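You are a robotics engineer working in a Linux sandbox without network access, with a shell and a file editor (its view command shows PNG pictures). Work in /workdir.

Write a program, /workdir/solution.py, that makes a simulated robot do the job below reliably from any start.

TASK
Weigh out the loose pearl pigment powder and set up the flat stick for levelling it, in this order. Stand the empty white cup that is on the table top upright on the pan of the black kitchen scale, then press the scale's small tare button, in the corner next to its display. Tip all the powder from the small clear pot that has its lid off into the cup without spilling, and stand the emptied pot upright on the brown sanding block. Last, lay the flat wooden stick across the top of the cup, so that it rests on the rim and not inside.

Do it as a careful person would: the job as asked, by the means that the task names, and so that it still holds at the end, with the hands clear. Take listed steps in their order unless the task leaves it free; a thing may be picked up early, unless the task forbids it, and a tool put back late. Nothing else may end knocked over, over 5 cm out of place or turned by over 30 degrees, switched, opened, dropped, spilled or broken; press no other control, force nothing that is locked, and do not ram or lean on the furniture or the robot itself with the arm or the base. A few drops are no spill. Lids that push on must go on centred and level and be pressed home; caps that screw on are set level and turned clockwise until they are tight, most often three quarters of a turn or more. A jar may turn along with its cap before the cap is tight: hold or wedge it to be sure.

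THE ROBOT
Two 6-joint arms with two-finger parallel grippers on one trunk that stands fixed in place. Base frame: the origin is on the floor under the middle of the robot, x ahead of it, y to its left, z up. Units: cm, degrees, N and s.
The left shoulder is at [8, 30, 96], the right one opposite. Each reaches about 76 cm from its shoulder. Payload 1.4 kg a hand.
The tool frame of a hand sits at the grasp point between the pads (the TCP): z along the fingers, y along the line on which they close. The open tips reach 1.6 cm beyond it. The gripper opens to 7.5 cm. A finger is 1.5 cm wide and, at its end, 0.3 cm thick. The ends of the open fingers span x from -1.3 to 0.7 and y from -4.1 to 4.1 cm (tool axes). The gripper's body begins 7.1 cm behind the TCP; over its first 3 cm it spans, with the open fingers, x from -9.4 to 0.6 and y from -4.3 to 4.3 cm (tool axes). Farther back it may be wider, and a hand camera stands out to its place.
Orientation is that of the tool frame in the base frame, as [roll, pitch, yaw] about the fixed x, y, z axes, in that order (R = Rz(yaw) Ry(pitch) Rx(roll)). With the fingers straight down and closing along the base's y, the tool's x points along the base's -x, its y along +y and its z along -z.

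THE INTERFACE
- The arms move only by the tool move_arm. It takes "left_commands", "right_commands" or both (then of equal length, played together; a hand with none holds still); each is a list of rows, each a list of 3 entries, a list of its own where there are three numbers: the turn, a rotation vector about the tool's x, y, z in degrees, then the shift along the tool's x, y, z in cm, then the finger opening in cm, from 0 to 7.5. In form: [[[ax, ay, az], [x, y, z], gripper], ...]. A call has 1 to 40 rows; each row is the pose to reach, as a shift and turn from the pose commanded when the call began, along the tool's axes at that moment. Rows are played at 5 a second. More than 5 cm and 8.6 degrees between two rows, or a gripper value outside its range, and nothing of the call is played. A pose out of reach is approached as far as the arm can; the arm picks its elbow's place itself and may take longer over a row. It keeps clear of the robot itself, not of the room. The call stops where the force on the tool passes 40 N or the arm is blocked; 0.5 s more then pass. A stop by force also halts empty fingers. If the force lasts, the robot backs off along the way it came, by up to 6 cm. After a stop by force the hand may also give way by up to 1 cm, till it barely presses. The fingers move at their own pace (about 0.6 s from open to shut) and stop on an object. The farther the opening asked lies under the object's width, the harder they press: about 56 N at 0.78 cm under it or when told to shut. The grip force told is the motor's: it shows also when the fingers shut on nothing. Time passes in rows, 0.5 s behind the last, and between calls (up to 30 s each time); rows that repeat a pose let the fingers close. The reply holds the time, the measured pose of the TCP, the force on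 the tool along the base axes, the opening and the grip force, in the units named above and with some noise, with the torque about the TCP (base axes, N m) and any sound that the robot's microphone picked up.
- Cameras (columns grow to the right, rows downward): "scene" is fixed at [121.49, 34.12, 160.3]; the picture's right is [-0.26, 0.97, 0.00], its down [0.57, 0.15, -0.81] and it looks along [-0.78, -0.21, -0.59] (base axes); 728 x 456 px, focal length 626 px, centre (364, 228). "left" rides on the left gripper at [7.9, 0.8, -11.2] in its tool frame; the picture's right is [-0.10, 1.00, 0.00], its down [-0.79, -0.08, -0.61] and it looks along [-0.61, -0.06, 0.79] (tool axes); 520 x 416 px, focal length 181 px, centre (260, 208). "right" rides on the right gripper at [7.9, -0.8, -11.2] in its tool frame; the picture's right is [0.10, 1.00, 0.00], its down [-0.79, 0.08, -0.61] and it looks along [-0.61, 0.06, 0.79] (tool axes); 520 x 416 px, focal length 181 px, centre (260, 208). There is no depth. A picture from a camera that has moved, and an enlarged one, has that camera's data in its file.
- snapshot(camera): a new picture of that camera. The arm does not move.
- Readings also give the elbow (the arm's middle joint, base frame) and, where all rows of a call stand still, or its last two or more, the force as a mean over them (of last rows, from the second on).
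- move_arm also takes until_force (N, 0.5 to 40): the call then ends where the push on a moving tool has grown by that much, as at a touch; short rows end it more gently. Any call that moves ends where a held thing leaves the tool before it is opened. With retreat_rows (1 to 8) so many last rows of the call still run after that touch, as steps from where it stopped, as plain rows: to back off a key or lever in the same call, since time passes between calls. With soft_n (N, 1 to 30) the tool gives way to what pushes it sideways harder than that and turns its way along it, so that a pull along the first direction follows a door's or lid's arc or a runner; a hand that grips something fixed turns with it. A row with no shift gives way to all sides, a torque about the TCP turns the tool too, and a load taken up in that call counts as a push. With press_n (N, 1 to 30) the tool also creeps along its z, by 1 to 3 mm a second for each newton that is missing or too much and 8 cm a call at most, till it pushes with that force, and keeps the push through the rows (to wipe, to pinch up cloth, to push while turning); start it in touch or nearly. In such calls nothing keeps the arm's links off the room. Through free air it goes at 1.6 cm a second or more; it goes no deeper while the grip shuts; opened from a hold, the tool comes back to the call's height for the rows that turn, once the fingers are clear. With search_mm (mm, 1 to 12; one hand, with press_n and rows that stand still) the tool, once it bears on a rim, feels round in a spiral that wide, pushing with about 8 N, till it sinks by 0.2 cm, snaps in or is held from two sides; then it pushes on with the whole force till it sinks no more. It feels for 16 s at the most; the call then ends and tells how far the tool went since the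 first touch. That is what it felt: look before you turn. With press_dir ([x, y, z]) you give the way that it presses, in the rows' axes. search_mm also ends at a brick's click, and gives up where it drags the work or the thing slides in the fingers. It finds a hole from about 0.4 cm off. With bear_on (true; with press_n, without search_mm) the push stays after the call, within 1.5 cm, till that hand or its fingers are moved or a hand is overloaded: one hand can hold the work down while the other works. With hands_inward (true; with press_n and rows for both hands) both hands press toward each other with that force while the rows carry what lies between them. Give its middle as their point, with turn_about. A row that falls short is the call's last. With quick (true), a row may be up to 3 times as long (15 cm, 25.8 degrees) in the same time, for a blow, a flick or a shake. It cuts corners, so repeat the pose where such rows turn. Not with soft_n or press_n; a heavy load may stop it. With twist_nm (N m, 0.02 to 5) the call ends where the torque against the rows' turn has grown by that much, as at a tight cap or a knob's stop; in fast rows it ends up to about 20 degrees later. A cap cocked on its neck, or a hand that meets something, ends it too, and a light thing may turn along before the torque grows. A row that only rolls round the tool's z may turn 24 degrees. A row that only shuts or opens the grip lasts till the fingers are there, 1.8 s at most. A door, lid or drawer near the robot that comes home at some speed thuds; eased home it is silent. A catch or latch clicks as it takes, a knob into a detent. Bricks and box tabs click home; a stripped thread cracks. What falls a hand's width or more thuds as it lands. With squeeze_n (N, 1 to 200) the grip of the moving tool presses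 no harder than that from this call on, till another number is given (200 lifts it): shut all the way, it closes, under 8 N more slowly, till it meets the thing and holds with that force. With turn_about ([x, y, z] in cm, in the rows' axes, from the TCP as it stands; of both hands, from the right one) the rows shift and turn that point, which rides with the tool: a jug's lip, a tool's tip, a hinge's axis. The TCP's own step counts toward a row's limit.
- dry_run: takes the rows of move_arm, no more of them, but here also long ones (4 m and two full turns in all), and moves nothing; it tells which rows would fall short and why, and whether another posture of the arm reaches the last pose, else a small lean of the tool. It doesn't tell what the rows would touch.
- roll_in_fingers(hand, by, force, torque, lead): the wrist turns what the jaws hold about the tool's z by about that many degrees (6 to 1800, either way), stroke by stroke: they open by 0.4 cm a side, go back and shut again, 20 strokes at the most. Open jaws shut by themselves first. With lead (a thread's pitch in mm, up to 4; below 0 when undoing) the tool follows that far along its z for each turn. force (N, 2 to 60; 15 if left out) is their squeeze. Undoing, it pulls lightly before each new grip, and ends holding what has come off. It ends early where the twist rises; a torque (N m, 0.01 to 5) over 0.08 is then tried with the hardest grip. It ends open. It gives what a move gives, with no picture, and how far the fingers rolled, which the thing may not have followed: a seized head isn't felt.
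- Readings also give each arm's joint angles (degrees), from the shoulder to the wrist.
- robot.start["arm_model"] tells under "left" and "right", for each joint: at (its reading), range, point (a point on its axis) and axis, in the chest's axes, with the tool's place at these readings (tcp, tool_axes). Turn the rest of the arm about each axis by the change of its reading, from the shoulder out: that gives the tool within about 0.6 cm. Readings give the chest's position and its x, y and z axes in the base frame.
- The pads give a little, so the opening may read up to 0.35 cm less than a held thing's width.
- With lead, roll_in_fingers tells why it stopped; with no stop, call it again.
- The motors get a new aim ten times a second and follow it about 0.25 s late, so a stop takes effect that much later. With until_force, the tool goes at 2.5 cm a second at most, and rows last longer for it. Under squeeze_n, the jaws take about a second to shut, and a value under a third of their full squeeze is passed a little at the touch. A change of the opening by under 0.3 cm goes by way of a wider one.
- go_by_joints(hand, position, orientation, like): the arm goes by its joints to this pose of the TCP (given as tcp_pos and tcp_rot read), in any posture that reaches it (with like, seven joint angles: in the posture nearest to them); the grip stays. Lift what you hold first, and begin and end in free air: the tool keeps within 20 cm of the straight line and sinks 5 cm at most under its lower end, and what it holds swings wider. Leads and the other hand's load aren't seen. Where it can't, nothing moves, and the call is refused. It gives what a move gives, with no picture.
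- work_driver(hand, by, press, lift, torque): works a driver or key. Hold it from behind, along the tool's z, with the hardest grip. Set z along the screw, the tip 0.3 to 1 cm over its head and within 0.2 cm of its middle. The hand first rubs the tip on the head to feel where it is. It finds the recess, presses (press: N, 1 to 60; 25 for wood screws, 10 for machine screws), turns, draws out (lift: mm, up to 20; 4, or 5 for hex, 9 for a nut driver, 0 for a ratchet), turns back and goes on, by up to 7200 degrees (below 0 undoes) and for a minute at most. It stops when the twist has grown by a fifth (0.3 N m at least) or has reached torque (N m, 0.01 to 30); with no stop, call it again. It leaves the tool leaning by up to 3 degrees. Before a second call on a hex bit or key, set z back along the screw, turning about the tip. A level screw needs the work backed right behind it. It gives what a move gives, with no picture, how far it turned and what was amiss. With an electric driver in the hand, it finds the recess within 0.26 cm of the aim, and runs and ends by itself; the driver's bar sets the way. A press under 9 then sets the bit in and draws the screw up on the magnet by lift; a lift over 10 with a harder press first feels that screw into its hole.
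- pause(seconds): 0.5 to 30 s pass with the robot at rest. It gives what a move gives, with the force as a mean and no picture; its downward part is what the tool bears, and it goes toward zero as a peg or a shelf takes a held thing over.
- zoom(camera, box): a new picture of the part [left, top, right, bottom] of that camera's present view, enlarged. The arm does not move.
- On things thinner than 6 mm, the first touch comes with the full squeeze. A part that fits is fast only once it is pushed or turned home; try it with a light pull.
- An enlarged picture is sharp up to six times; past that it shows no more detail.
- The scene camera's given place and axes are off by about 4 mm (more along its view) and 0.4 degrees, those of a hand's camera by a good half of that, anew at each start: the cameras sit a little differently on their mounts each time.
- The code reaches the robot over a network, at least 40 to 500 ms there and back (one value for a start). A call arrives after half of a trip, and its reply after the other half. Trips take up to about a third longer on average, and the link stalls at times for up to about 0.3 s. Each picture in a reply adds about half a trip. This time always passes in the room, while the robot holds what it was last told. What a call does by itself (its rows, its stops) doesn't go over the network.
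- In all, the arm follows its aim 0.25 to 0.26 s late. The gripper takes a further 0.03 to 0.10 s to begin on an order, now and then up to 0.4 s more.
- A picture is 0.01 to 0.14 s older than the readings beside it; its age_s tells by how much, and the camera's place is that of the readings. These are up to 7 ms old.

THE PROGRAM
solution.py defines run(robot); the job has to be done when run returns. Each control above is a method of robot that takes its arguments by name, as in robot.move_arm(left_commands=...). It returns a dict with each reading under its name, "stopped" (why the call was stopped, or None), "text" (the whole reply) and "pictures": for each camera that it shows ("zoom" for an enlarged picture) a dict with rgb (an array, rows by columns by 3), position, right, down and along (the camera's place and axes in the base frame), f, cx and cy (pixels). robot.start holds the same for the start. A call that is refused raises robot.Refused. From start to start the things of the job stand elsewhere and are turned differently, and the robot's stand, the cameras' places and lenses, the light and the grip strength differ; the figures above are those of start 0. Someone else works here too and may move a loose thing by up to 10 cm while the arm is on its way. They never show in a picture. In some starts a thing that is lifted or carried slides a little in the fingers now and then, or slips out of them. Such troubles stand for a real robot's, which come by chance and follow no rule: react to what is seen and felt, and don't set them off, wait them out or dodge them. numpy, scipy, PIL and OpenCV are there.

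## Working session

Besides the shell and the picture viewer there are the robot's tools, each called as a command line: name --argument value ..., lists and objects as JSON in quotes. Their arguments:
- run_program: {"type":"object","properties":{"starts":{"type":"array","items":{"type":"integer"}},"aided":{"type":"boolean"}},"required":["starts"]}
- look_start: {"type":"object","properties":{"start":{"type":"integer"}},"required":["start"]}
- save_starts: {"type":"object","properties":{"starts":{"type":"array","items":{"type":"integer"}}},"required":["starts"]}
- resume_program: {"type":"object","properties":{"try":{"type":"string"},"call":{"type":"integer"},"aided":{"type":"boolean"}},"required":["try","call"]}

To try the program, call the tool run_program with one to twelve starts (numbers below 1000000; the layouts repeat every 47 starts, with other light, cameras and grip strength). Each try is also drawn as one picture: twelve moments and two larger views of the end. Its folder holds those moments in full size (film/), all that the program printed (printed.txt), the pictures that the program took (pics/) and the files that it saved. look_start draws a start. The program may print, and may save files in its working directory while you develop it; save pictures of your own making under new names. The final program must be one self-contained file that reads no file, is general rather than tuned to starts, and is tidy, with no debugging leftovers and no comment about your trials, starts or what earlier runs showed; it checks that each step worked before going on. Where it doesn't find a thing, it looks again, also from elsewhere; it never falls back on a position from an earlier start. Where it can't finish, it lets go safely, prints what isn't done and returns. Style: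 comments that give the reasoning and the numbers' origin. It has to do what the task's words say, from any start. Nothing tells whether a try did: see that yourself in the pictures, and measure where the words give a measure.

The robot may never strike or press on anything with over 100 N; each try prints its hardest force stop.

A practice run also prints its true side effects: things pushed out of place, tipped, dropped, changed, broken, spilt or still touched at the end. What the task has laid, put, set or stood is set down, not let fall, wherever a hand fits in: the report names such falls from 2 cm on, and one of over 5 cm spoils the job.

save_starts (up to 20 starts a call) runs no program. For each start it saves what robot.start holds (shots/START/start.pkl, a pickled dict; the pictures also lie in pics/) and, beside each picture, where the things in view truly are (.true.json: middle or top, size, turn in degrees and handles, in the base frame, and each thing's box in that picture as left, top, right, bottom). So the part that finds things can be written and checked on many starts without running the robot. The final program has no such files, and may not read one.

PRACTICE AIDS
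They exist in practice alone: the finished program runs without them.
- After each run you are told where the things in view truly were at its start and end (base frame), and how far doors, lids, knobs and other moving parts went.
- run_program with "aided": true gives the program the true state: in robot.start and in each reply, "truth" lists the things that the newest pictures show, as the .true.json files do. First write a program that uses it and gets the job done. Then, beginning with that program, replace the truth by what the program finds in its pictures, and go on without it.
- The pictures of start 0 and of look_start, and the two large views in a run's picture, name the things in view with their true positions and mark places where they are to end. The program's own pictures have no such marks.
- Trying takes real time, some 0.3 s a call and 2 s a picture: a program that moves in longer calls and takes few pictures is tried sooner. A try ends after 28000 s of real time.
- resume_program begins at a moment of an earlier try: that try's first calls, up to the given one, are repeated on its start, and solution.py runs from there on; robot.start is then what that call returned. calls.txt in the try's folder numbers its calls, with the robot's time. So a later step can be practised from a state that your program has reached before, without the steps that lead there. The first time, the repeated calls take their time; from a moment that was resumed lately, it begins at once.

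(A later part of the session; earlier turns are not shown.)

```bash
cd /workdir; cat dev/parts/35_things* dev/parts/37_eyes*
```

```text
# ------------------------------------------------------------------------------------------------------ things

# Half length, half width and height. A thing's own frame sits in the middle of its foot, x along its length.
# The two paint tins carry the pot and the stick; the lid is the pot's and is only to be avoided.
SIZES = {"cup": (4.4, 4.4, 9.5), "pot": (2.8, 2.8, 4.4), "tin": (5.4, 5.4, 11.8), "lid": (2.75, 2.75, 1.1),
         "block": (5.5, 3.1, 3.0), "stick": (10.0, 1.25, 0.2), "scale": (11.0, 8.5, 1.8)}
ROUND = ("cup", "pot", "tin", "lid")
TAPER = {"cup": 0.155}  # cm of radius per cm of height
LYING = 95  # tilt of a fallen pot: its neck is narrower than its foot, so the mouth dips
PAN, BUTTON, DISPLAY = (1.8, 0, 1.8), (-8.6, -5.5, 2.1), (-8.5, 0, 1.8)  # in the scale's frame
RESTS_ON = {"cup": ("scale",), "pot": ("tin", "block", "scale"), "stick": ("tin", "cup", "scale", "block")}

# Scores of `likeness`. A thing in plain sight gets 0.3 to 0.5, and wrong places get 0 or less. The clear pot
# shows little but its black ring and the glossy scale mirrors the lamps, so less is asked of these two.
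ENOUGH = {"cup": 0.22, "pot": 0.03, "tin": 0.2, "lid": 0.25, "block": 0.25, "stick": 0.22, "scale": 0.17}
SURE = 0.2  # asked of any thing at an unexpected place, when only one camera has seen it there
RAISED = 0.12  # one camera cannot tell "on a tin" from "on the bench behind it"; this favours the former


class Thing:
    def __init__(self, kind, frame, score=1.0):
        self.kind, self.frame, self.score = kind, frame, score
        self.size = SIZES[kind]

    def at(self, point):
        return apply(self.frame, [point])[0]

    @property
    def foot(self):
        return self.frame[:3, 3]

    @property
    def top(self):
        return self.at(self.size[2] * UP)

    @property
    def yaw(self):
        return bearing(self.frame[:3, 0])

    @property
    def lies(self):
        return self.frame[2, 2] < 0.5

    def turned_like(self, other):
        """The same thing with its axes, as far as its symmetry allows, along those of another."""
        by = bearing(other.frame[:3, 0] @ self.frame[:3, :3])
        by = by if self.kind in ROUND else 180 * round(by / 180)
        return Thing(self.kind, self.frame @ pose(about(2, by)), self.score)

    def shift_from(self, other):
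        """How far its ends lie from another's."""
        return max(np.linalg.norm(self.at((x, 0, 0)) - other.at((x, 0, 0))) for x in (-self.size[0], self.size[0]))

    def distance(self, points):
        """From these points to its surface; below 0 inside."""
        local = (points - self.foot) @ self.frame[:3, :3]
        length, width, height = self.size
        if self.kind in ROUND:
            taper = TAPER.get(self.kind, 0) * np.clip(height - local[..., 2], 0, height)
            side = np.hypot(local[..., 0], local[..., 1]) - length + taper
        else:
            x, y = abs(local[..., 0]) - length, abs(local[..., 1]) - width
            side = np.hypot(x.clip(0), y.clip(0)) + np.maximum(x, y).clip(max=0)
        rise = abs(local[..., 2] - height / 2) - height / 2
        return np.hypot(side.clip(0), rise.clip(0)) + np.maximum(side, rise).clip(max=0)

    def solid(self, step=1.0):
        """Points all through the thing, about `step` apart, in its own frame."""
        length, width, height = self.size
        spans = (-length, length), (-width, width), (0, height)
        points = grid(*[np.linspace(a, b, int((b - a) / step) + 2) for a, b in spans])
        return points[self.distance(apply(self.frame, points)) < 0.2 * step]


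def strokes(points):
    """The pieces (..., n, 2, 3) of a line through the points."""
    return np.stack([points[..., :-1, :], points[..., 1:, :]], -2)


def rounded(length, width, corner, z, n, centre=(0, 0)):
    """A rectangle with round corners, as n strokes of one length."""
    outward = heading(np.arange(2.5, 360, 5))
    points = corner * outward + np.sign(outward) * (length - corner, width - corner, 0) + (*centre, z)
    points = np.vstack([points, points[:1]])
    way = np.r_[0, np.linalg.norm(np.diff(points, axis=0), axis=1).cumsum()]
    return strokes(np.transpose([np.interp(np.linspace(0, way[-1], n + 1), way, c) for c in points.T]))


def looks(kind, eyes):
    """What a thing shows to cameras at these places of its frame: its edges, and (colour, share, points).

    A share over 0 asks for that colour at the points, one under 0 for its absence. The figures are the radii
    and heights of the things' rims, steps and markings, and the numbers of strokes to draw them with.
    """
    length, width, height = SIZES[kind]
    taper = TAPER.get(kind, 0)
    facing, away, above = bearing(eyes)[:, None], np.hypot(eyes[:, :1], eyes[:, 1:2]), eyes[:, 2:]

    def wall(radius, z, across, whole=False):
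        """Points of a round wall; `across` runs from -1 to 1 between its two outlines, or all round."""
        half = np.degrees(np.arccos(np.clip((radius + taper * (above - z)) / away, -0.9, 0.9)))
        angle = facing + across * np.where(whole, 180, half)
        return np.asarray(radius)[..., None] * heading(angle) + np.asarray(z)[..., None] * UP

    def ring(radius, z, n, whole=False):
        return strokes(wall(radius, z, np.linspace(-1, 1, n + 1), whole))

    def end(radius, z, n):
        """The outline of a round end: its far half if the end faces the camera, else its near half."""
        far = (above - z) * (z - height / 2) > 0
        return strokes(radius * heading(facing + 180 * far + np.linspace(-80, 80, n + 1)) + z * UP)

    def sides(low, high, n):
        radius, z = np.linspace(low, high, n + 1).T
        return np.concatenate([strokes(wall(radius, z, side)) for side in (-1, 1)], 1)

    def circle(radius, z, n):
        return rounded(radius, radius, radius, z, n)[:, 0]

    def border(by, z, n):
        return rounded(length + by, width + by, width / 2, z, n)[:, 0]

    if kind == "cup":  # white, with a rolled rim and a step in its wall
        across, z = grid(np.linspace(-0.7, 0.7, 5), [2, 4, 6, 8.5]).T
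        edges = [ring(4.28, 9.42, 36, above > 9.42), ring(3.8, 6.15, 10), ring(2.85, 0.1, 8),
                 sides((2.9, 0.4), (3.65, 5.8), 5), sides((3.85, 6.4), (4.15, 9.1), 3)]
        paints = [("pale", 0.4, wall(2.8 + taper * z, z, across)),
                  ("pale", 0.3, wall(3.6, 9.0, np.linspace(-1, 1, 16), above > 9.0))]
    elif kind == "pot":  # clear, with a black ring below its neck whose far half shows from 13 degrees above
        whole = above > 3.22 + 0.23 * away
        edges = [ring(2.65, 3.22, 28, whole), end(2.45, 4.4, 12), end(2.6, 0.12, 12),
                 sides((2.78, 0.7), (2.78, 2.4), 3)]
        band = wall(2.65, 3.22, np.linspace(-1, 1, 30), whole)
        paints = [("dark", 0.4, band), ("line", 0.4, band)]
    elif kind == "tin":  # with a yellow band round the top of its label
        edges = [ring(5.3, height, 28, above > height), ring(5.35, 0.2, 14), sides((5.3, 1), (5.3, 11), 7)]
        paints = [("warm", 0.5, wall(5.3, 10.5, np.linspace(-0.8, 0.8, 12))),
                  ("warm", -0.5, wall(5.3, 5, np.linspace(-0.8, 0.8, 6)))]
    elif kind == "lid":
        edges = [ring(2.7, height, 20, True), ring(2.75, 0, 10)]
        paints = [("dark", 0.5, circle(1.8, height, 8)), ("dark", -0.5, circle(4, 0.5, 12))]
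    elif kind == "block":  # its top, and the lower edges of the sides that face the camera
        top = rounded(length, width, 0.3, height, 36)
        outward = np.cross(top[:, 1] - top[:, 0], UP)
        near = (eyes @ outward.T > (top[:, 0] * outward).sum(1))[..., None, None]
        edges = [np.broadcast_to(top, (len(eyes),) + top.shape), top - near * (height - 0.15) * UP]
        paints = [("warm", 0.7, grid(np.linspace(-4.8, 4.8, 5), [-2.4, 0, 2.4], [height])),
                  ("warm", -0.7, border(3.0, 1.5, 16))]
    elif kind == "stick":
        edges = [rounded(length, width, width, 0.1, 60)]
        paints = [("warm", 0.7, grid(np.linspace(-9.2, 9.2, 9), [-0.6, 0.6], [0.1])),
                  ("warm", -0.4, border(0.9, 0.1, 20))]
    else:  # the scale's black top, its pale display and its button
        edges = [rounded(length, width, 2.0, height, 48), rounded(1.22, 3.02, 0.01, height, 24, DISPLAY[:2]),
                 rounded(0.85, 0.85, 0.85, 2.05, 10, BUTTON[:2])]
        paints = [("dark", 0.6, grid(np.linspace(-10, 10, 5), np.linspace(-7.5, 7.5, 4), [height])),
                  ("dark", -0.6, border(2.5, 0.9, 20)), ("pale", 0.2, DISPLAY + grid([0], [-2.4, 2.4], [0]))]
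    return np.concatenate(edges, -3), paints


def likeness(kind, frames, views, coarse=0.1, colours=True):
    """(How well the views show such a thing at each pose, how many whole outlines' worth of it is in sight).

    The score is the mean agreement of its strokes with the pictures' edges, less the shares of the colours
    that are wrong. `coarse` is the misfit, in cm, that still counts as agreement.
    """
    sums, counts = 0, 0
    for view in views:
        eyes = ((view.eye - frames[:, :3, 3])[:, None] @ frames[:, :3, :3])[:, 0]
        distance = np.linalg.norm(eyes, axis=1)
        per_cm = view.lens[0, 0] / np.median(distance)
        edges, paints = looks(kind, eyes)
        ends = apply(frames, edges.reshape(edges.shape[:-3] + (-1, 3)))
        pixels, seen = view.sees((ends[:, 0::2] + ends[:, 1::2]) / 2)
        along = view.project(ends)[0] @ (1, 1j)
        along = (along[:, 1::2] - along[:, 0::2]) ** 2
        blur = 2.0 ** np.clip(round(np.log2(coarse * per_cm)), 0, 3)
        field = cv2.remap(view.edges(blur), pixels, None, cv2.INTER_LINEAR)
        terms = [((field[..., 0] * along.real + field[..., 1] * along.imag) / (abs(along) + 1e-9), seen)]
        for name, share, points in paints if colours else []:
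            pixels, seen = view.sees(apply(frames, points))
            paint = cv2.remap(view.paint(name, per_cm), pixels, None, cv2.INTER_LINEAR)
            terms.append((share * (paint - (share > 0)), seen))
        # A flat top tells nothing from under 9 degrees above it, and counts in full from 17 degrees on.
        weight = 1.0 if kind in ROUND else np.clip((eyes[:, 2] - SIZES[kind][2]) / distance / 0.15 - 1, 0, 1)
        sums = sums + weight * np.array([(value * seen).mean(1) for value, seen in terms])
        counts = counts + weight * np.array([seen.mean(1) for _, seen in terms])
    # A scrap of outline fits anywhere, so the score fades where less than half of one is in sight.
    score = (sums / np.maximum(counts, 0.05)).sum(0) * np.minimum(1, counts[0] / 0.5)
    return score - 0.3 * np.clip(1 - counts[0] / 0.25, 0, 1), counts[0]


def refine(kind, frame, views, spread):
    """The best pose near this one; `spread` is the doubt about its turn and place, along the base's axes.

    Each round scatters poses about the best eighth of the round before, and looks more sharply as they close in.
    """
    random, mean, sigma = np.random.default_rng(0), np.zeros(6), np.ones(6)
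    spread = np.array(spread, float)
    reach = spread * np.r_[[np.radians(max(SIZES[kind]))] * 3, 1, 1, 1]

    def moved(by):
        return pose(turn(by[..., :3]) @ frame[:3, :3], frame[:3, 3] + by[..., 3:])

    for _ in range(9):
        samples = (mean + sigma * random.normal(size=(40 * np.count_nonzero(spread), 6))) * (spread > 0)
        scores = likeness(kind, moved(samples * spread), views, 0.5 * (sigma * reach).max())[0]
        best = samples[np.argsort(0.003 * (samples ** 2).sum(1) - scores)[:len(samples) // 8]]
        mean, sigma = best.mean(0), 0.25 * sigma + 0.75 * best.std(0)
    return Thing(kind, moved(mean * spread), likeness(kind, moved(mean * spread)[None], views)[0][0])


def free_places(kind, feet, others, lying):
    """Of these places on the bench, those with room for such a thing, raised to what it would rest on."""
    for other in sorted(others, key=lambda thing: thing.top[2]):
        outside = other.distance(feet * (1, 1, 0) + (other.top[2] - 0.05) * UP)
        if other.kind in RESTS_ON.get(kind, ()) and not (lying and other.kind == "tin"):
            feet[outside < 0, 2] = other.top[2]
        if other.kind != "stick" and kind not in RESTS_ON.get(other.kind, ()):
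            apart = (feet[:, 2] >= other.top[2]) | (feet[:, 2] + SIZES[kind][2] < other.foot[2])
            feet = feet[apart | (outside > SIZES[kind][1] - 1)]
    return feet


def search(kind, centre, radius, views, others, front, lying=False):
    """The likeliest pose of a thing within `radius` of a place; None if there is no room for it."""
    # Steps of place and turn that move an outline by less than the width of its finest part, and the turns to
    # try: up to a right angle either way, as the scale's display faces the robot and the rest are symmetric.
    step, turn_step, span = {"scale": (1.2, 8, 88), "block": (1.0, 15, 90), "stick": (0.7, 4, 90),
                             "pot": (0.42, 15, 180) if lying else (0.3, 0, 0)}.get(kind, (0.5, 0, 0))
    feet = grid(*[np.arange(-radius, radius + step, step)] * 2, [0])
    feet = feet[np.linalg.norm(feet, axis=1) <= radius] + (*centre[:2], BENCH)
    feet = free_places(kind, feet[(feet[:, 0] > front) & (feet[:, 0] < FAR)], others, lying)
    if kind == "stick":  # it has many turns to try, so leave out the places that do not look like wood
        sights = [(view.paint("warm", 1), *view.sees(feet[None])) for view in views]
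        warm = [seen & (cv2.remap(paint, pixels, None, cv2.INTER_LINEAR) > 0.1) for paint, pixels, seen in sights]
        feet = feet[(np.any(warm, 0) | ~np.any([seen for _, _, seen in sights], 0) & (radius < 20))[0]]
    if not len(feet):
        return None
    stances = pose(about(2, np.arange(-span, span + 1, turn_step or 1)))
    if lying:
        stances = stances @ pose(about(1, LYING), (-SIZES[kind][2] / 2, 0, SIZES[kind][0]))
    batches = np.array_split(feet, len(feet) * len(stances) // 1500 + 1)
    scores = np.concatenate([likeness(kind, shifted(stances, part[:, None]).reshape(-1, 4, 4), views, 0.35 * step)[0]
                             for part in batches]).reshape(len(feet), -1)
    frames, favour = shifted(stances[scores.argmax(1)], feet), RAISED * (feet[:, 2] > BENCH + 8)
    scores, found = scores.max(1) + favour, []
    for _ in range(6):  # the best of the coarse scores need not be the best of the sharp ones
        k = scores.argmax()
        found.append((refine(kind, frames[k], views, [0, 0, turn_step / 2, step / 2, step / 2, 0]), favour[k]))
        apart = (feet - feet[k]) @ frames[k, :3, :3] / (SIZES[kind][0] / SIZES[kind][1], 1, 1)
        scores[np.linalg.norm(apart, axis=1) < 3 * step] = -np.inf
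    return max(found, key=lambda pair: pair[0].score + pair[1])[0]


def search_held(kind, expected, tool, views):
    """The likeliest pose of a held thing, which may have slid along the pads and swivelled between them."""
    # The cup and the stick are pinched at one end and can hang askew; the pot is held across its middle.
    turn_step, spread = {"cup": (4, [3, 3, 0, 0.4, 0.4, 0.4]), "pot": (7.5, [1.5, 1.5, 0, 0.2, 0.2, 0.2]),
                         "stick": (2, [1, 1, 2, 0.5, 0.5, 0.1])}[kind]
    near = refine(kind, expected, views, spread)
    along = np.arange(-3.5, 3.6, 0.5)  # any farther, and it would be out of the pads
    slides = grid(along, [0], along, np.arange(-32, 33, turn_step))
    frames = tool @ pose(about(1, slides[:, 3]), slides[:, :3]) @ np.linalg.inv(tool) @ expected
    between = Thing(kind, np.eye(4)).distance(apply(np.linalg.inv(frames) @ tool, [(0, 0, 0)])[:, 0]) < 1.0
    scores, shown = likeness(kind, frames, views, 0.3)
    scores = scores * np.sqrt(shown) - 0.02 * np.linalg.norm(slides[:, :3], axis=1) - 0.003 * abs(slides[:, 3])
    best = np.argsort(np.where(between, -scores, np.inf))[:3]
    far = max((refine(kind, frames[k], views, spread) for k in best), key=lambda thing: thing.score)
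    # A slide must fit clearly better; all the more for the pot, whose ring the black fingers can mimic.
    return far if far.score > near.score + (0.25 if kind == "pot" else 0.08) else near


class Eyes:
    """Takes the pictures and keeps `things`, the last seen pose of everything on the bench, by name."""

    def __init__(self, robot, arms):
        self.robot, self.arms, self.things = robot, arms, {}
        self.cal = Calibration(arms)
        self.size = np.array(robot.start["pictures"]["scene"]["rgb"].shape[1::-1] * 2)  # width, height, twice

    def others(self, name=None):
        return [thing for key, thing in self.things.items() if key != name]

    def zoom(self, box):
        return self.robot.zoom(camera="scene", box=[float(b) for b in box])["pictures"]["zoom"]

    def scene_view(self, picture):
        return View(picture, lambda given: given @ self.cal.scene, self.arms)

    def whole(self):
        """All of the scene at twice the camera's resolution, which the spots and the pot's ring need."""
        return self.scene_view(mosaic([self.zoom(self.size * [i, j, i + 1, j + 1] / 2)
                                       for j in (0, 1) for i in (0, 1)]))

    def close_up(self, point, radius):
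        whole = self.scene_view(self.robot.start["pictures"]["scene"])
        pixel, depth = whole.project(point)
        half = radius * whole.lens[0, 0] / depth
        pixel = pixel.clip(0, self.size[:2])
        return self.scene_view(self.zoom(np.clip(np.r_[pixel - half, pixel + half], 0, self.size)))

    def hand_view(self, arm, learn=True):
        """With `learn`, the picture also goes into the calibration, once there are three to fit."""
        picture = self.robot.snapshot(camera=arm.side)["pictures"][arm.side]
        unread = np.linalg.inv(arm.forward(arm.q))

        def correct(given):
            return arm.now @ unread @ given @ arm.mount

        view = View(picture, correct, self.arms, arm)
        self.veil([view])
        if learn and self.cal.add(arm, view) and self.cal.count(arm) >= 3:
            self.cal.solve()
            view = View(picture, correct, self.arms, arm)
        return view

    def views(self, point, arm=None, learn=True, radius=16):
        """The hand's picture and the scene round a point. 16 cm take in a thing that was moved by 10."""
        return ([self.hand_view(arm, learn)] if arm else []) + [self.close_up(point, radius)]

    def veil(self, views, name=None):
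        """Mark what the arms, and all things but the named one, hide in these views."""
        for view in views:
            view.cover(self.others(name))

    def chart(self, view):
        self.veil([view])
        self.cal.map = BenchMap(view)

    def seek(self, name, views, centre=(55, 0), radius=75, least=0.0, fallen=False):
        """Search these views, by default over all that the arms reach; True if the thing is there."""
        kind, old = name.split()[0], self.things.get(name)
        self.veil(views, name)
        found = [search(kind, centre, radius, views, self.others(name), self.cal.map.front, lying)
                 for lying in ([False, True] if fallen and kind == "pot" else [False])]
        note("seek", name, [(t.foot, round(float(t.score), 2), t.lies) for t in found if t])
        found = [thing for thing in found if thing and thing.score > max(ENOUGH[kind], least)]
        if found:
            best = max(found, key=lambda thing: thing.score - 0.05 * thing.lies)  # it has more ways to fit by luck
            self.things[name] = best.turned_like(old) if old else best
        return bool(found)

    def fit_near(self, old, views):
        """(The thing fitted near a pose, how much higher than believed the hand must stand for that fit).

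        Things stand at known heights, so they show the few millimetres that the calibration leaves open.
        """
        hand, believed, fits = views[0], views[0].frame, []
        spread = [0, 0, 4 if old.lies else 0 if old.kind in ROUND else 1.5, 0.3, 0.3, 0]
        for rise in np.linspace(-0.66, 0.66, 7) if hand.arm else [0.0]:
            hand.frame = shifted(believed, rise * UP)
            fits.append((refine(old.kind, old.frame, views, spread), rise))
        hand.frame = believed
        return max(fits, key=lambda fit: fit[0].score - 0.2 * fit[1] ** 2)

    def look(self, name, views):
        """Look where a thing was, and round it as far as it may have been moved (10 cm, plus 2).

        True: seen; None: its place is hidden; False: gone.
        """
        old, believed = self.things[name], views[0].frame
        self.veil(views, name)
        thing, rise = self.fit_near(old, views)
        far = search(old.kind, old.foot, 12, views, self.others(name), self.cal.map.front, old.lies)
        if far:
            far, far_rise = self.fit_near(far.turned_like(old), views)
            note("far", name, far.foot, round(float(far.score), 2), "near", round(float(thing.score), 2))
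            if far.score > max(min(SURE, ENOUGH[old.kind] + 0.1), thing.score + 0.08):  # clearly the better fit
                thing, rise = far, far_rise
        views[0].frame = shifted(believed, rise * UP)
        # The hand's shadow can spoil the colours, so a good outline will do too; but the pot has too little of one.
        (outline,), (shown,) = likeness(old.kind, thing.frame[None], views, colours=False)
        note("look", name, thing.foot, round(float(thing.score), 2), "outline", round(float(outline), 2), "rise", rise)
        if thing.score < ENOUGH[old.kind] and (outline < 0.3 or old.kind == "pot"):
            views[0].frame = believed
            return None if shown < 0.45 else False
        self.things[name] = thing
        if views[0].arm:
            views[0].arm.rise += rise
        return True

    def in_hand(self, name, expected, tool, views):
        """The pose of a held thing; None if it does not show between the fingers."""
        self.veil(views, name)
        thing = search_held(name, expected, tool, views)
        note("in hand", name, thing.foot, (np.linalg.inv(expected) @ thing.frame)[:3, 3], turn_of(np.linalg.inv(expected) @ thing.frame), round(float(thing.score), 2))
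        return thing if thing.score > ENOUGH[name] else None
```

```bash
cd /workdir; ls runs | tail -30; cat dev/dl.py; cat dev/mock.py; cat dev/hooks.py; cat dev/load.py
```

```text
023_start81
023_start85
024_start15
024_start16
024_start18
024_start2
024_start20
024_start25
024_start26
024_start7
024_start8
025_start75
025_start76
025_start77
025_start78
025_start79
025_start83
025_start87
025_start89
025_start90
026_start89
029_start48
029_start70
029_start71
029_start74
029_start84
029_start88
029_start89
029_start91
029_start93
# show dumped looks: python3 dev/dl.py RUN:N RUN:N ...
exec(open('/workdir/dev/load.py').read())
import zlib
def dumped(run,n):
    d=glob.glob(f'/workdir/runs/{run}')[0]
    what,name,V,args,things,tr=pickle.loads(zlib.decompress(open(f'{d}/look{int(n):03d}.pkl','rb').read()))
    views=[]
    for rgb,frame,lens,depth in V:
        v=View.__new__(View); v.arm=rgb.shape[:2]==(416,520); v.shape=rgb.shape[:2]; v.frame=v.given=frame; v.lens=lens; v.rgb=rgb; v.colour=np.float32(rgb)/200; v.depth=np.float32(depth); v.maps={}
        views.append(v)
    return what,name,views,args,{k:Thing(*t) for k,t in things.items()},tr
if __name__=='__main__':
    ims=[];lab=[]
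    for a in sys.argv[1:]:
        if a.startswith('-'): continue
        r,n=a.split(':'); what,name,views,args,things,tr=dumped(r,n)
        for v in views:
            im=np.ascontiguousarray(v.rgb[...,::-1]).copy()
            if '-h' in sys.argv: im[v.hidden]=im[v.hidden]*0.7+np.array([60,0,0])
            t=things.get(name)
            if what=='hand': t=Thing(t.kind,args[1] if args[1] is not None else args[0])
            if t and '-n' not in sys.argv: draw(im,v,t)
            if im.shape[1]>600 and im.shape[1]<800: im=im[:,79:649]
            ims.append(cv2.resize(im,(570,456))); lab.append(a+' '+name)
    mont(ims,min(len(ims),2 if len(ims)<=4 else 3 if len(ims)==6 and '-3' in sys.argv else 2),'/workdir/dev/m0.png',lab)
# kinematic mock with true-state perception: tests the flow only.  usage: mock.py start [event]
import sys,os,traceback
exec(open('/workdir/dev/load.py').read()); exec(compile(open('/workdir/dev/parts/90_job.py').read(),'90_job.py','exec'))
V=os.environ.get('V')
def note(*a):
    if V and 'settle' not in str(a[0]): print(*a)
s=int(sys.argv[1]); event=sys.argv[2] if len(sys.argv)>2 else ''
arms,W=world(s); W['tin 1']=W.pop('tinL'); W['tin 2']=W.pop('tinR'); A={a.side:a for a in arms}
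class Refused(Exception): pass
class Robot:
    Refused=Refused
    start=arms[0].robot.start; t=0; pics=0; calls=0; held=None; done=False; low=9
    T={a.side:a.now for a in arms}; gap={'left':7.5,'right':7.5}
    def reply(s,stopped=None,text=''):
        r=dict(s.start,stopped=stopped,text=text,clock=s.t)
        for k,T in s.T.items():
            r[k+'_tcp_pos']=T[:3,3]; r[k+'_tcp_rot']=Rotation.from_matrix(T[:3,:3]).as_euler('xyz',degrees=True); q=np.zeros(7); q[JOINTS]=A[k].inverse(T)[0]; r[k+'_joint angles']=q; r[k+'_finger_gap']=s.gap[k]
        return r
    def drop(s):
        t=W[s.held[0]]; z=max([BENCH]+[o.top[2] for n,o in W.items() if o is not t and o.top[2]<t.foot[2]+.8 and o.distance(t.foot*(1,1,0)+(o.top[2]-.05)*UP)<0])
        print('  release',s.held[0],t.foot,'fall %.1f'%(t.foot[2]-z)); W[s.held[0]]=Thing(t.kind,pose(about(2,t.yaw),(*t.foot[:2],z))); s.held=None
    def move_arm(s,left_commands=None,right_commands=None,**o):
        s.calls+=1; text=''
        for k,C in (('left',left_commands),('right',right_commands)):
            if not C: continue
            assert len(C)<=40; T0=s.T[k]; s.t+=(len(C)*.2+.7)/(2 if left_commands and right_commands else 1)
            for r,p,g in C:
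                T=T0@pose(turn(r),p); d=np.linalg.inv(s.T[k])@T; assert np.linalg.norm(d[:3,3])<=5 and np.linalg.norm(turn_of(d))<=8.6
                if A[k].ease(T)<-.7: print('  out of reach',k,A[k].ease(T),T[:3,3])
                s.T[k]=T
                if s.held and s.held[1]==k:
                    W[s.held[0]]=Thing(s.held[0],T@s.held[2])
                    if g>s.gap[k]+.2: s.drop(); s.gap[k]=g
                    elif event=='slip'+s.held[0] and not s.done and np.linalg.norm(T[:3,3]-s.held[3])>float(sys.argv[3]): s.done=True; s.drop(); s.gap[k]=0; return s.reply('left the tool','left the tool')
                else:
                    if g==0 and s.gap[k]>0:
                        for n,w in (('cup',.5),('pot',5.3),('stick',0.02)):
                            if W[n].distance(T[:3,3])<.6: s.held=(n,k,np.linalg.inv(T)@W[n].frame,T[:3,3]); g=w
                    s.gap[k]=g
                if event.startswith('move') and not s.done and s.calls>20 and np.linalg.norm(T[:3,3]-W[event[4:]].top)<20:
                    s.done=True; W[event[4:]]=Thing(event[4:],shifted(W[event[4:]].frame,np.array(eval(sys.argv[3]))))
                if np.linalg.norm(apply(T,[(.2,0,1.6)])[0]-W['scale'].at(BUTTON))<.5: text='heard: click'
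                if s.calls>2:
                    c=clearance(*A[k].balls(T,s.gap[k]),[t for n,t in W.items() if t.distance(T[:3,3])>2.5 and not(s.held and s.held[0]==n)]); s.low=min(s.low,c)
        return s.reply(text=text)
    def zoom(s,camera,box): s.pics+=1; assert min(box)>=0; return {'pictures':{'zoom':s.start['pictures']['scene']}}
    def snapshot(s,camera): s.pics+=1; return {'pictures':{camera:s.start['pictures'][camera]}}
def search(kind,centre,radius,views,others,front,lying=False):
    if lying: return None
    return next(iter([Thing(kind,t.frame,.5) for n,t in W.items() if t.kind==kind and np.linalg.norm(t.foot[:2]-centre[:2])<radius and not any(o.kind==kind and np.linalg.norm(o.foot-t.foot)<2 for o in others)]),None)
def refine(kind,frame,views,spread): return Thing(kind,W[kind].frame,.5 if np.linalg.norm(W[kind].foot-frame[:3,3])<1 else -1).turned_like(Thing(kind,frame))
def search_held(kind,frame,tool,views): return Thing(kind,pose(frame[:3,:3],W[kind].foot),.5 if np.linalg.norm(W[kind].foot-frame[:3,3])<4 else -1)
def likeness(kind,frames,views,coarse=0,colours=True): return np.array([.5 if np.linalg.norm(W[kind].foot-frames[0][:3,3])<1 else -.2]),np.ones(1)
Calibration.add=lambda *a:True; Calibration.count=lambda *a:5; Calibration.solve=lambda *a:0
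class BenchMap:
    front=30
    def __init__(s,v): pass
View.cover=lambda *a:0
R=Robot(); run(R); print(s,event,'t %.0f calls %d pics %d least %.1f'%(R.t,R.calls,R.pics,R.low),cup_on_pan(W['cup'],W['scale']),pot_on(W['pot'],W['block']),stick_on_rim(W['stick'],W['cup']))


import pickle, zlib, traceback, time
class Spy:
    KIND = {'mixing cup':'cup','pearl pigment pot':'pot','gloss paint tin':'tin','sanding block':'block','stir stick':'stick','kitchen scale':'scale','lid':'lid'}
    def __init__(self, robot):
        self.robot, self.start, self.truth, self.n, self.clock, self.Refused = robot, robot.start, {}, 0, 0, robot.Refused
        self.read(robot.start)
    def read(self, reply):
        self.clock = reply.get("clock", self.clock)
        if "heard" in reply["text"]: note("  ", reply["text"][reply["text"].index("heard"):][:80])
        for t in reply.get("truth") or []:
            k = self.KIND.get(t["name"])
            if not k or t["centre"][0] > 88: continue
            if k == "tin": k += "L" if t["centre"][1] > self.truth.get("scale", [[0, 10]])[0][1] else "R"
            new = (np.array(t["centre"]), t["foot_top_z"], t["yaw"], t["tilt"])
            if k in self.truth and k[:3] != "tin" and (np.linalg.norm(new[0] - self.truth[k][0]) > 0.15 or abs(new[3] - self.truth[k][3]) > 1):
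                note("    TRUTH", k, *new)
            self.truth[k] = new
    def __getattr__(self, name):
        def call(**k):
            self.n += 1
            r = getattr(self.robot, name)(**k); self.read(r); return r
        return call
def hook():
    seek, in_hand, look = Eyes.seek, Eyes.in_hand, Eyes.look
    count = [0]
    def dump(self, what, name, views, args):
        count[0] += 1
        if what == "seek" and count[0] <= 16 and name != "pot": return count[0]
        spy = self.robot; t = self.things.get(name)
        V = [(v.rgb, v.frame, v.lens, np.float16(v.depth)) for v in views]
        open("look%03d.pkl" % count[0], "wb").write(zlib.compress(pickle.dumps((what, name, V, args, {n: (x.kind, x.frame) for n, x in self.things.items()}, spy.truth)), 1))
        return count[0]
    def err(self, name, t):
        T = self.robot.truth.get(name)
        return (t.foot + t.top) / 2 - T[0] if T and t else ""
    def seek2(self, name, views, *a, **k):
        r = seek(self, name, views, *a, **k)
        note("     #%d call %d t=%.0f err" % (dump(self, "seek", name, views, a), self.robot.n, self.robot.clock), err(self, name, self.things.get(name)))
        return r
    def look2(self, name, views):
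        old = self.things[name].frame
        r = look(self, name, views)
        note("     #%d call %d t=%.0f %s err" % (dump(self, "seek", name, views, (old[:3, 3], 12, old)), self.robot.n, self.robot.clock, r), err(self, name, self.things.get(name)))
        return r
    Eyes.look = look2
    def in_hand2(self, name, expected, tool, views):
        r = in_hand(self, name, expected, tool, views)
        note("     #%d call %d t=%.0f err" % (dump(self, "hand", name, views, (expected, r and r.frame, tool)), self.robot.n, self.robot.clock), err(self, name, r), "expected err", err(self, name, Thing(name, expected)))
        return r
    Eyes.seek, Eyes.in_hand = seek2, in_hand2
hook()
_run = run
def run(robot):
    try:
        _run(Spy(robot))
    except Exception:
        note(traceback.format_exc()); print(traceback.format_exc()[-300:])
    note("END cpu", time.process_time(), "MB", __import__("resource").getrusage(0).ru_maxrss // 1000)
import glob,pickle,json,sys,time
sys.path.insert(0,'/workdir/dev')
from mont import mont
def note(*a): pass
for f in sorted(glob.glob('/workdir/dev/parts/*.py')):
    if '90_' not in f: exec(compile(open(f).read(),f,'exec'))
np.set_printoptions(linewidth=220, suppress=True, precision=2)
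KIND={'mixing cup':'cup','pearl pigment pot':'pot','gloss paint tin':'tin','sanding block':'block','stir stick':'stick','kitchen scale':'scale','lid':'lid'}
def probe(d):
    pics,q=pickle.load(open(d+'/views.pkl','rb')); P=[p for _,p,_ in pics]
    return mosaic([P[0],P[2],P[1],P[3]]),P[4:]
def u8(c): return np.ascontiguousarray(np.uint8((c*220).clip(0,255))[...,::-1])
def truth(s):
    T={}
    for c in ['scene']:
        for t in json.load(open(f'/workdir/shots/{s}/pics/000_{c}.true.json'))['things']:
            k=KIND.get(t['name'])
            if k and k not in('tin','lid'): T[k]=(np.array(t['centre'][:2]+t['foot_top_z'][:1]),0. if k=='scale' else t['yaw'])
    f=T['scale'][0]
    T['tinL']=(f+[-3,25,0],0); T['tinR']=(f+[4,-17,0],0); T['lid']=(f+[-9,-17,0],0)
    return T
def draw(im,v,t,col=(0,0,255)):
    e,pp=looks(t.kind,((v.eye-t.foot)@t.frame[:3,:3])[None]); e=e.reshape(-1,2,3)
    for a,b in v.project(apply(t.frame,e.reshape(-1,3)))[0].reshape(-1,2,2):
        m=a+(b-a)*.25; n=a+(b-a)*.75
        if abs(m).max()<5000: cv2.line(im,tuple((m*16).astype(int).tolist()),tuple((n*16).astype(int).tolist()),col,1,cv2.LINE_AA,4)
    return im
def world(s):
    T=truth(s); st=pickle.load(open(f'/workdir/shots/{s}/start.pkl','rb'))
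    class R: start=st
    return [Arm(R,x) for x in('left','right')],{n:Thing(n[:3] if n.startswith('tin') else n,pose(about(2,y),f)) for n,(f,y) in T.items()}
```

```bash
cd /workdir; for s in 48 74; do echo == $s; ls runs/029_start$s | head -5; tail -45 runs/029_start$s/log.txt | cut -c1-260; done
```

```text
== 48
calls.txt
film
film.png
log.txt
look008.pkl
no match right
in hand pot [ 51.72 -15.72 102.83] [0.07 0.07 0.15] [-0.18  0.29  0.  ] 0.25
     #32 call 116 t=349 err [-0.26 -0.18  0.23] expected err [-0.34 -0.25  0.08]
release False 0
    TRUTH pot [ 56.2 -28.6 107.3] [105.0, 109.6] 142.0 1
no match right
in hand pot [ 55.89 -28.71 105.3 ] [-0.04 -0.09 -0.04] [-1.74  0.53  0.  ] 0.18
     #33 call 119 t=355 err [-0.29 -0.04  0.2 ] expected err [-0.27 -0.02  0.24]
release False 0
    TRUTH pot [ 56.1 -28.7 107.4] [105.0, 109.8] -178.0 3
    TRUTH pot [ 56.2 -28.8 105.2] [102.9, 107.6] -178.0 3
  settled [ 0.02 -0.01  0.04] 
    TRUTH pot [ 56.1 -28.8 104.1] [101.8, 106.4] -178.0 3
  settled [-0.04 -0.01  0.08] 
    TRUTH pot [ 56.1 -28.8 104. ] [101.8, 106.2] -178.0 0
far pot [ 55.72 -28.85 101.8 ] 0.25 near 0.25
look pot [ 55.72 -28.85 101.8 ] 0.25 outline 0.41 rise -0.22000000000000003
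     #34 call 126 t=370 True err [-0.38 -0.05  0.  ]
Traceback (most recent call last):
  File "solution.py", line 1756, in run
    step()
    ~~~~^^
  File "solution.py", line 1711, in place_pot
    self.bring("pot", "block", SIZES["block"][2] * UP, pot_on)
    ~~~~~~~~~~^^^^^^^^^^^^^^^^^^^^^^^^^^^^^^^^^^^^^^^^^^^^^^^^
  File "solution.py", line 1613, in bring
    self.attempt(step, "the %s does not stay on the %s" % (name, target))
    ~~~~~~~~~~~~^^^^^^^^^^^^^^^^^^^^^^^^^^^^^^^^^^^^^^^^^^^^^^^^^^^^^^^^^
  File "solution.py", line 1587, in attempt
    if step():
       ~~~~^^
  File "solution.py", line 1609, in step
    self.take(name, USES[name], then)
    ~~~~~~~~~^^^^^^^^^^^^^^^^^^^^^^^^
  File "solution.py", line 1461, in take
    arm, self.things[name], grip, way = plan_take(self.arms, self.things[name], uses, self.others(name), then)
                                        ~~~~~~~~~^^^^^^^^^^^^^^^^^^^^^^^^^^^^^^^^^^^^^^^^^^^^^^^^^^^^^^^^^^^^^
  File "solution.py", line 1221, in plan_take
    return cheapest(plans, "no arm can both take the %s and bring it where it is to go" % thing.kind)
  File "solution.py", line 1050, in cheapest
    raise Trouble(complaint)
<run_path>.Trouble: no arm can both take the pot and bring it where it is to go

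route right [0.04 3.3 ] [ 3.11 21.17]
END cpu 34.415447784 MB 398
== 74
calls.txt
film
film.png
log.txt
look008.pkl
tipped 170 [-0.31  0.01 -0.01] True
    TRUTH pot [ 50.1  -3.5 105.5] [103.2, 107.9] -13.0 2
no match right
in hand pot [ 49.19  -3.42 103.37] [-0.16 -0.09 -0.2 ] [ 1.48 -1.4   0.01] 0.27
     #30 call 103 t=265 err [-0.92 -0.    0.07] expected err [-0.8   0.23  0.27]
release False 0
    TRUTH pot [ 53.3 -22.7 107.5] [105.1, 109.9] 17.0 4
no match right
in hand pot [ 52.35 -23.13 105.46] [0.1  0.12 0.15] [-3.26  1.9   0.02] 0.19
     #31 call 106 t=270 err [-1.02 -0.32  0.15] expected err [-0.9 -0.6  0. ]
release False 0
    TRUTH pot [ 53.3 -22.8 105.4] [103.2, 107.7] 17.0 1
  settled [-0.07  0.03  0.14] 
    TRUTH pot [ 53.4 -22.9 104. ] [101.8, 106.3] 17.0 0
  settled [ 0.07  0.09 -0.1 ] 
far pot [ 52.55 -23.08 101.8 ] 0.35 near 0.35
look pot [ 52.55 -23.08 101.8 ] 0.35 outline 0.43 rise -0.44000000000000006
     #32 call 112 t=279 True err [-0.95 -0.18  0.  ]
Traceback (most recent call last):
  File "solution.py", line 1756, in run
    step()
    ~~~~^^
  File "solution.py", line 1711, in place_pot
    self.bring("pot", "block", SIZES["block"][2] * UP, pot_on)
    ~~~~~~~~~~^^^^^^^^^^^^^^^^^^^^^^^^^^^^^^^^^^^^^^^^^^^^^^^^
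  File "solution.py", line 1613, in bring
    self.attempt(step, "the %s does not stay on the %s" % (name, target))
    ~~~~~~~~~~~~^^^^^^^^^^^^^^^^^^^^^^^^^^^^^^^^^^^^^^^^^^^^^^^^^^^^^^^^^
  File "solution.py", line 1587, in attempt
    if step():
       ~~~~^^
  File "solution.py", line 1609, in step
    self.take(name, USES[name], then)
    ~~~~~~~~~^^^^^^^^^^^^^^^^^^^^^^^^
  File "solution.py", line 1461, in take
    arm, self.things[name], grip, way = plan_take(self.arms, self.things[name], uses, self.others(name), then)
                                        ~~~~~~~~~^^^^^^^^^^^^^^^^^^^^^^^^^^^^^^^^^^^^^^^^^^^^^^^^^^^^^^^^^^^^^
  File "solution.py", line 1221, in plan_take
    return cheapest(plans, "no arm can both take the %s and bring it where it is to go" % thing.kind)
  File "solution.py", line 1050, in cheapest
    raise Trouble(complaint)
<run_path>.Trouble: no arm can both take the pot and bring it where it is to go

route right [0.   3.69] [ 3.59 19.17]
END cpu 31.433599479 MB 408
```

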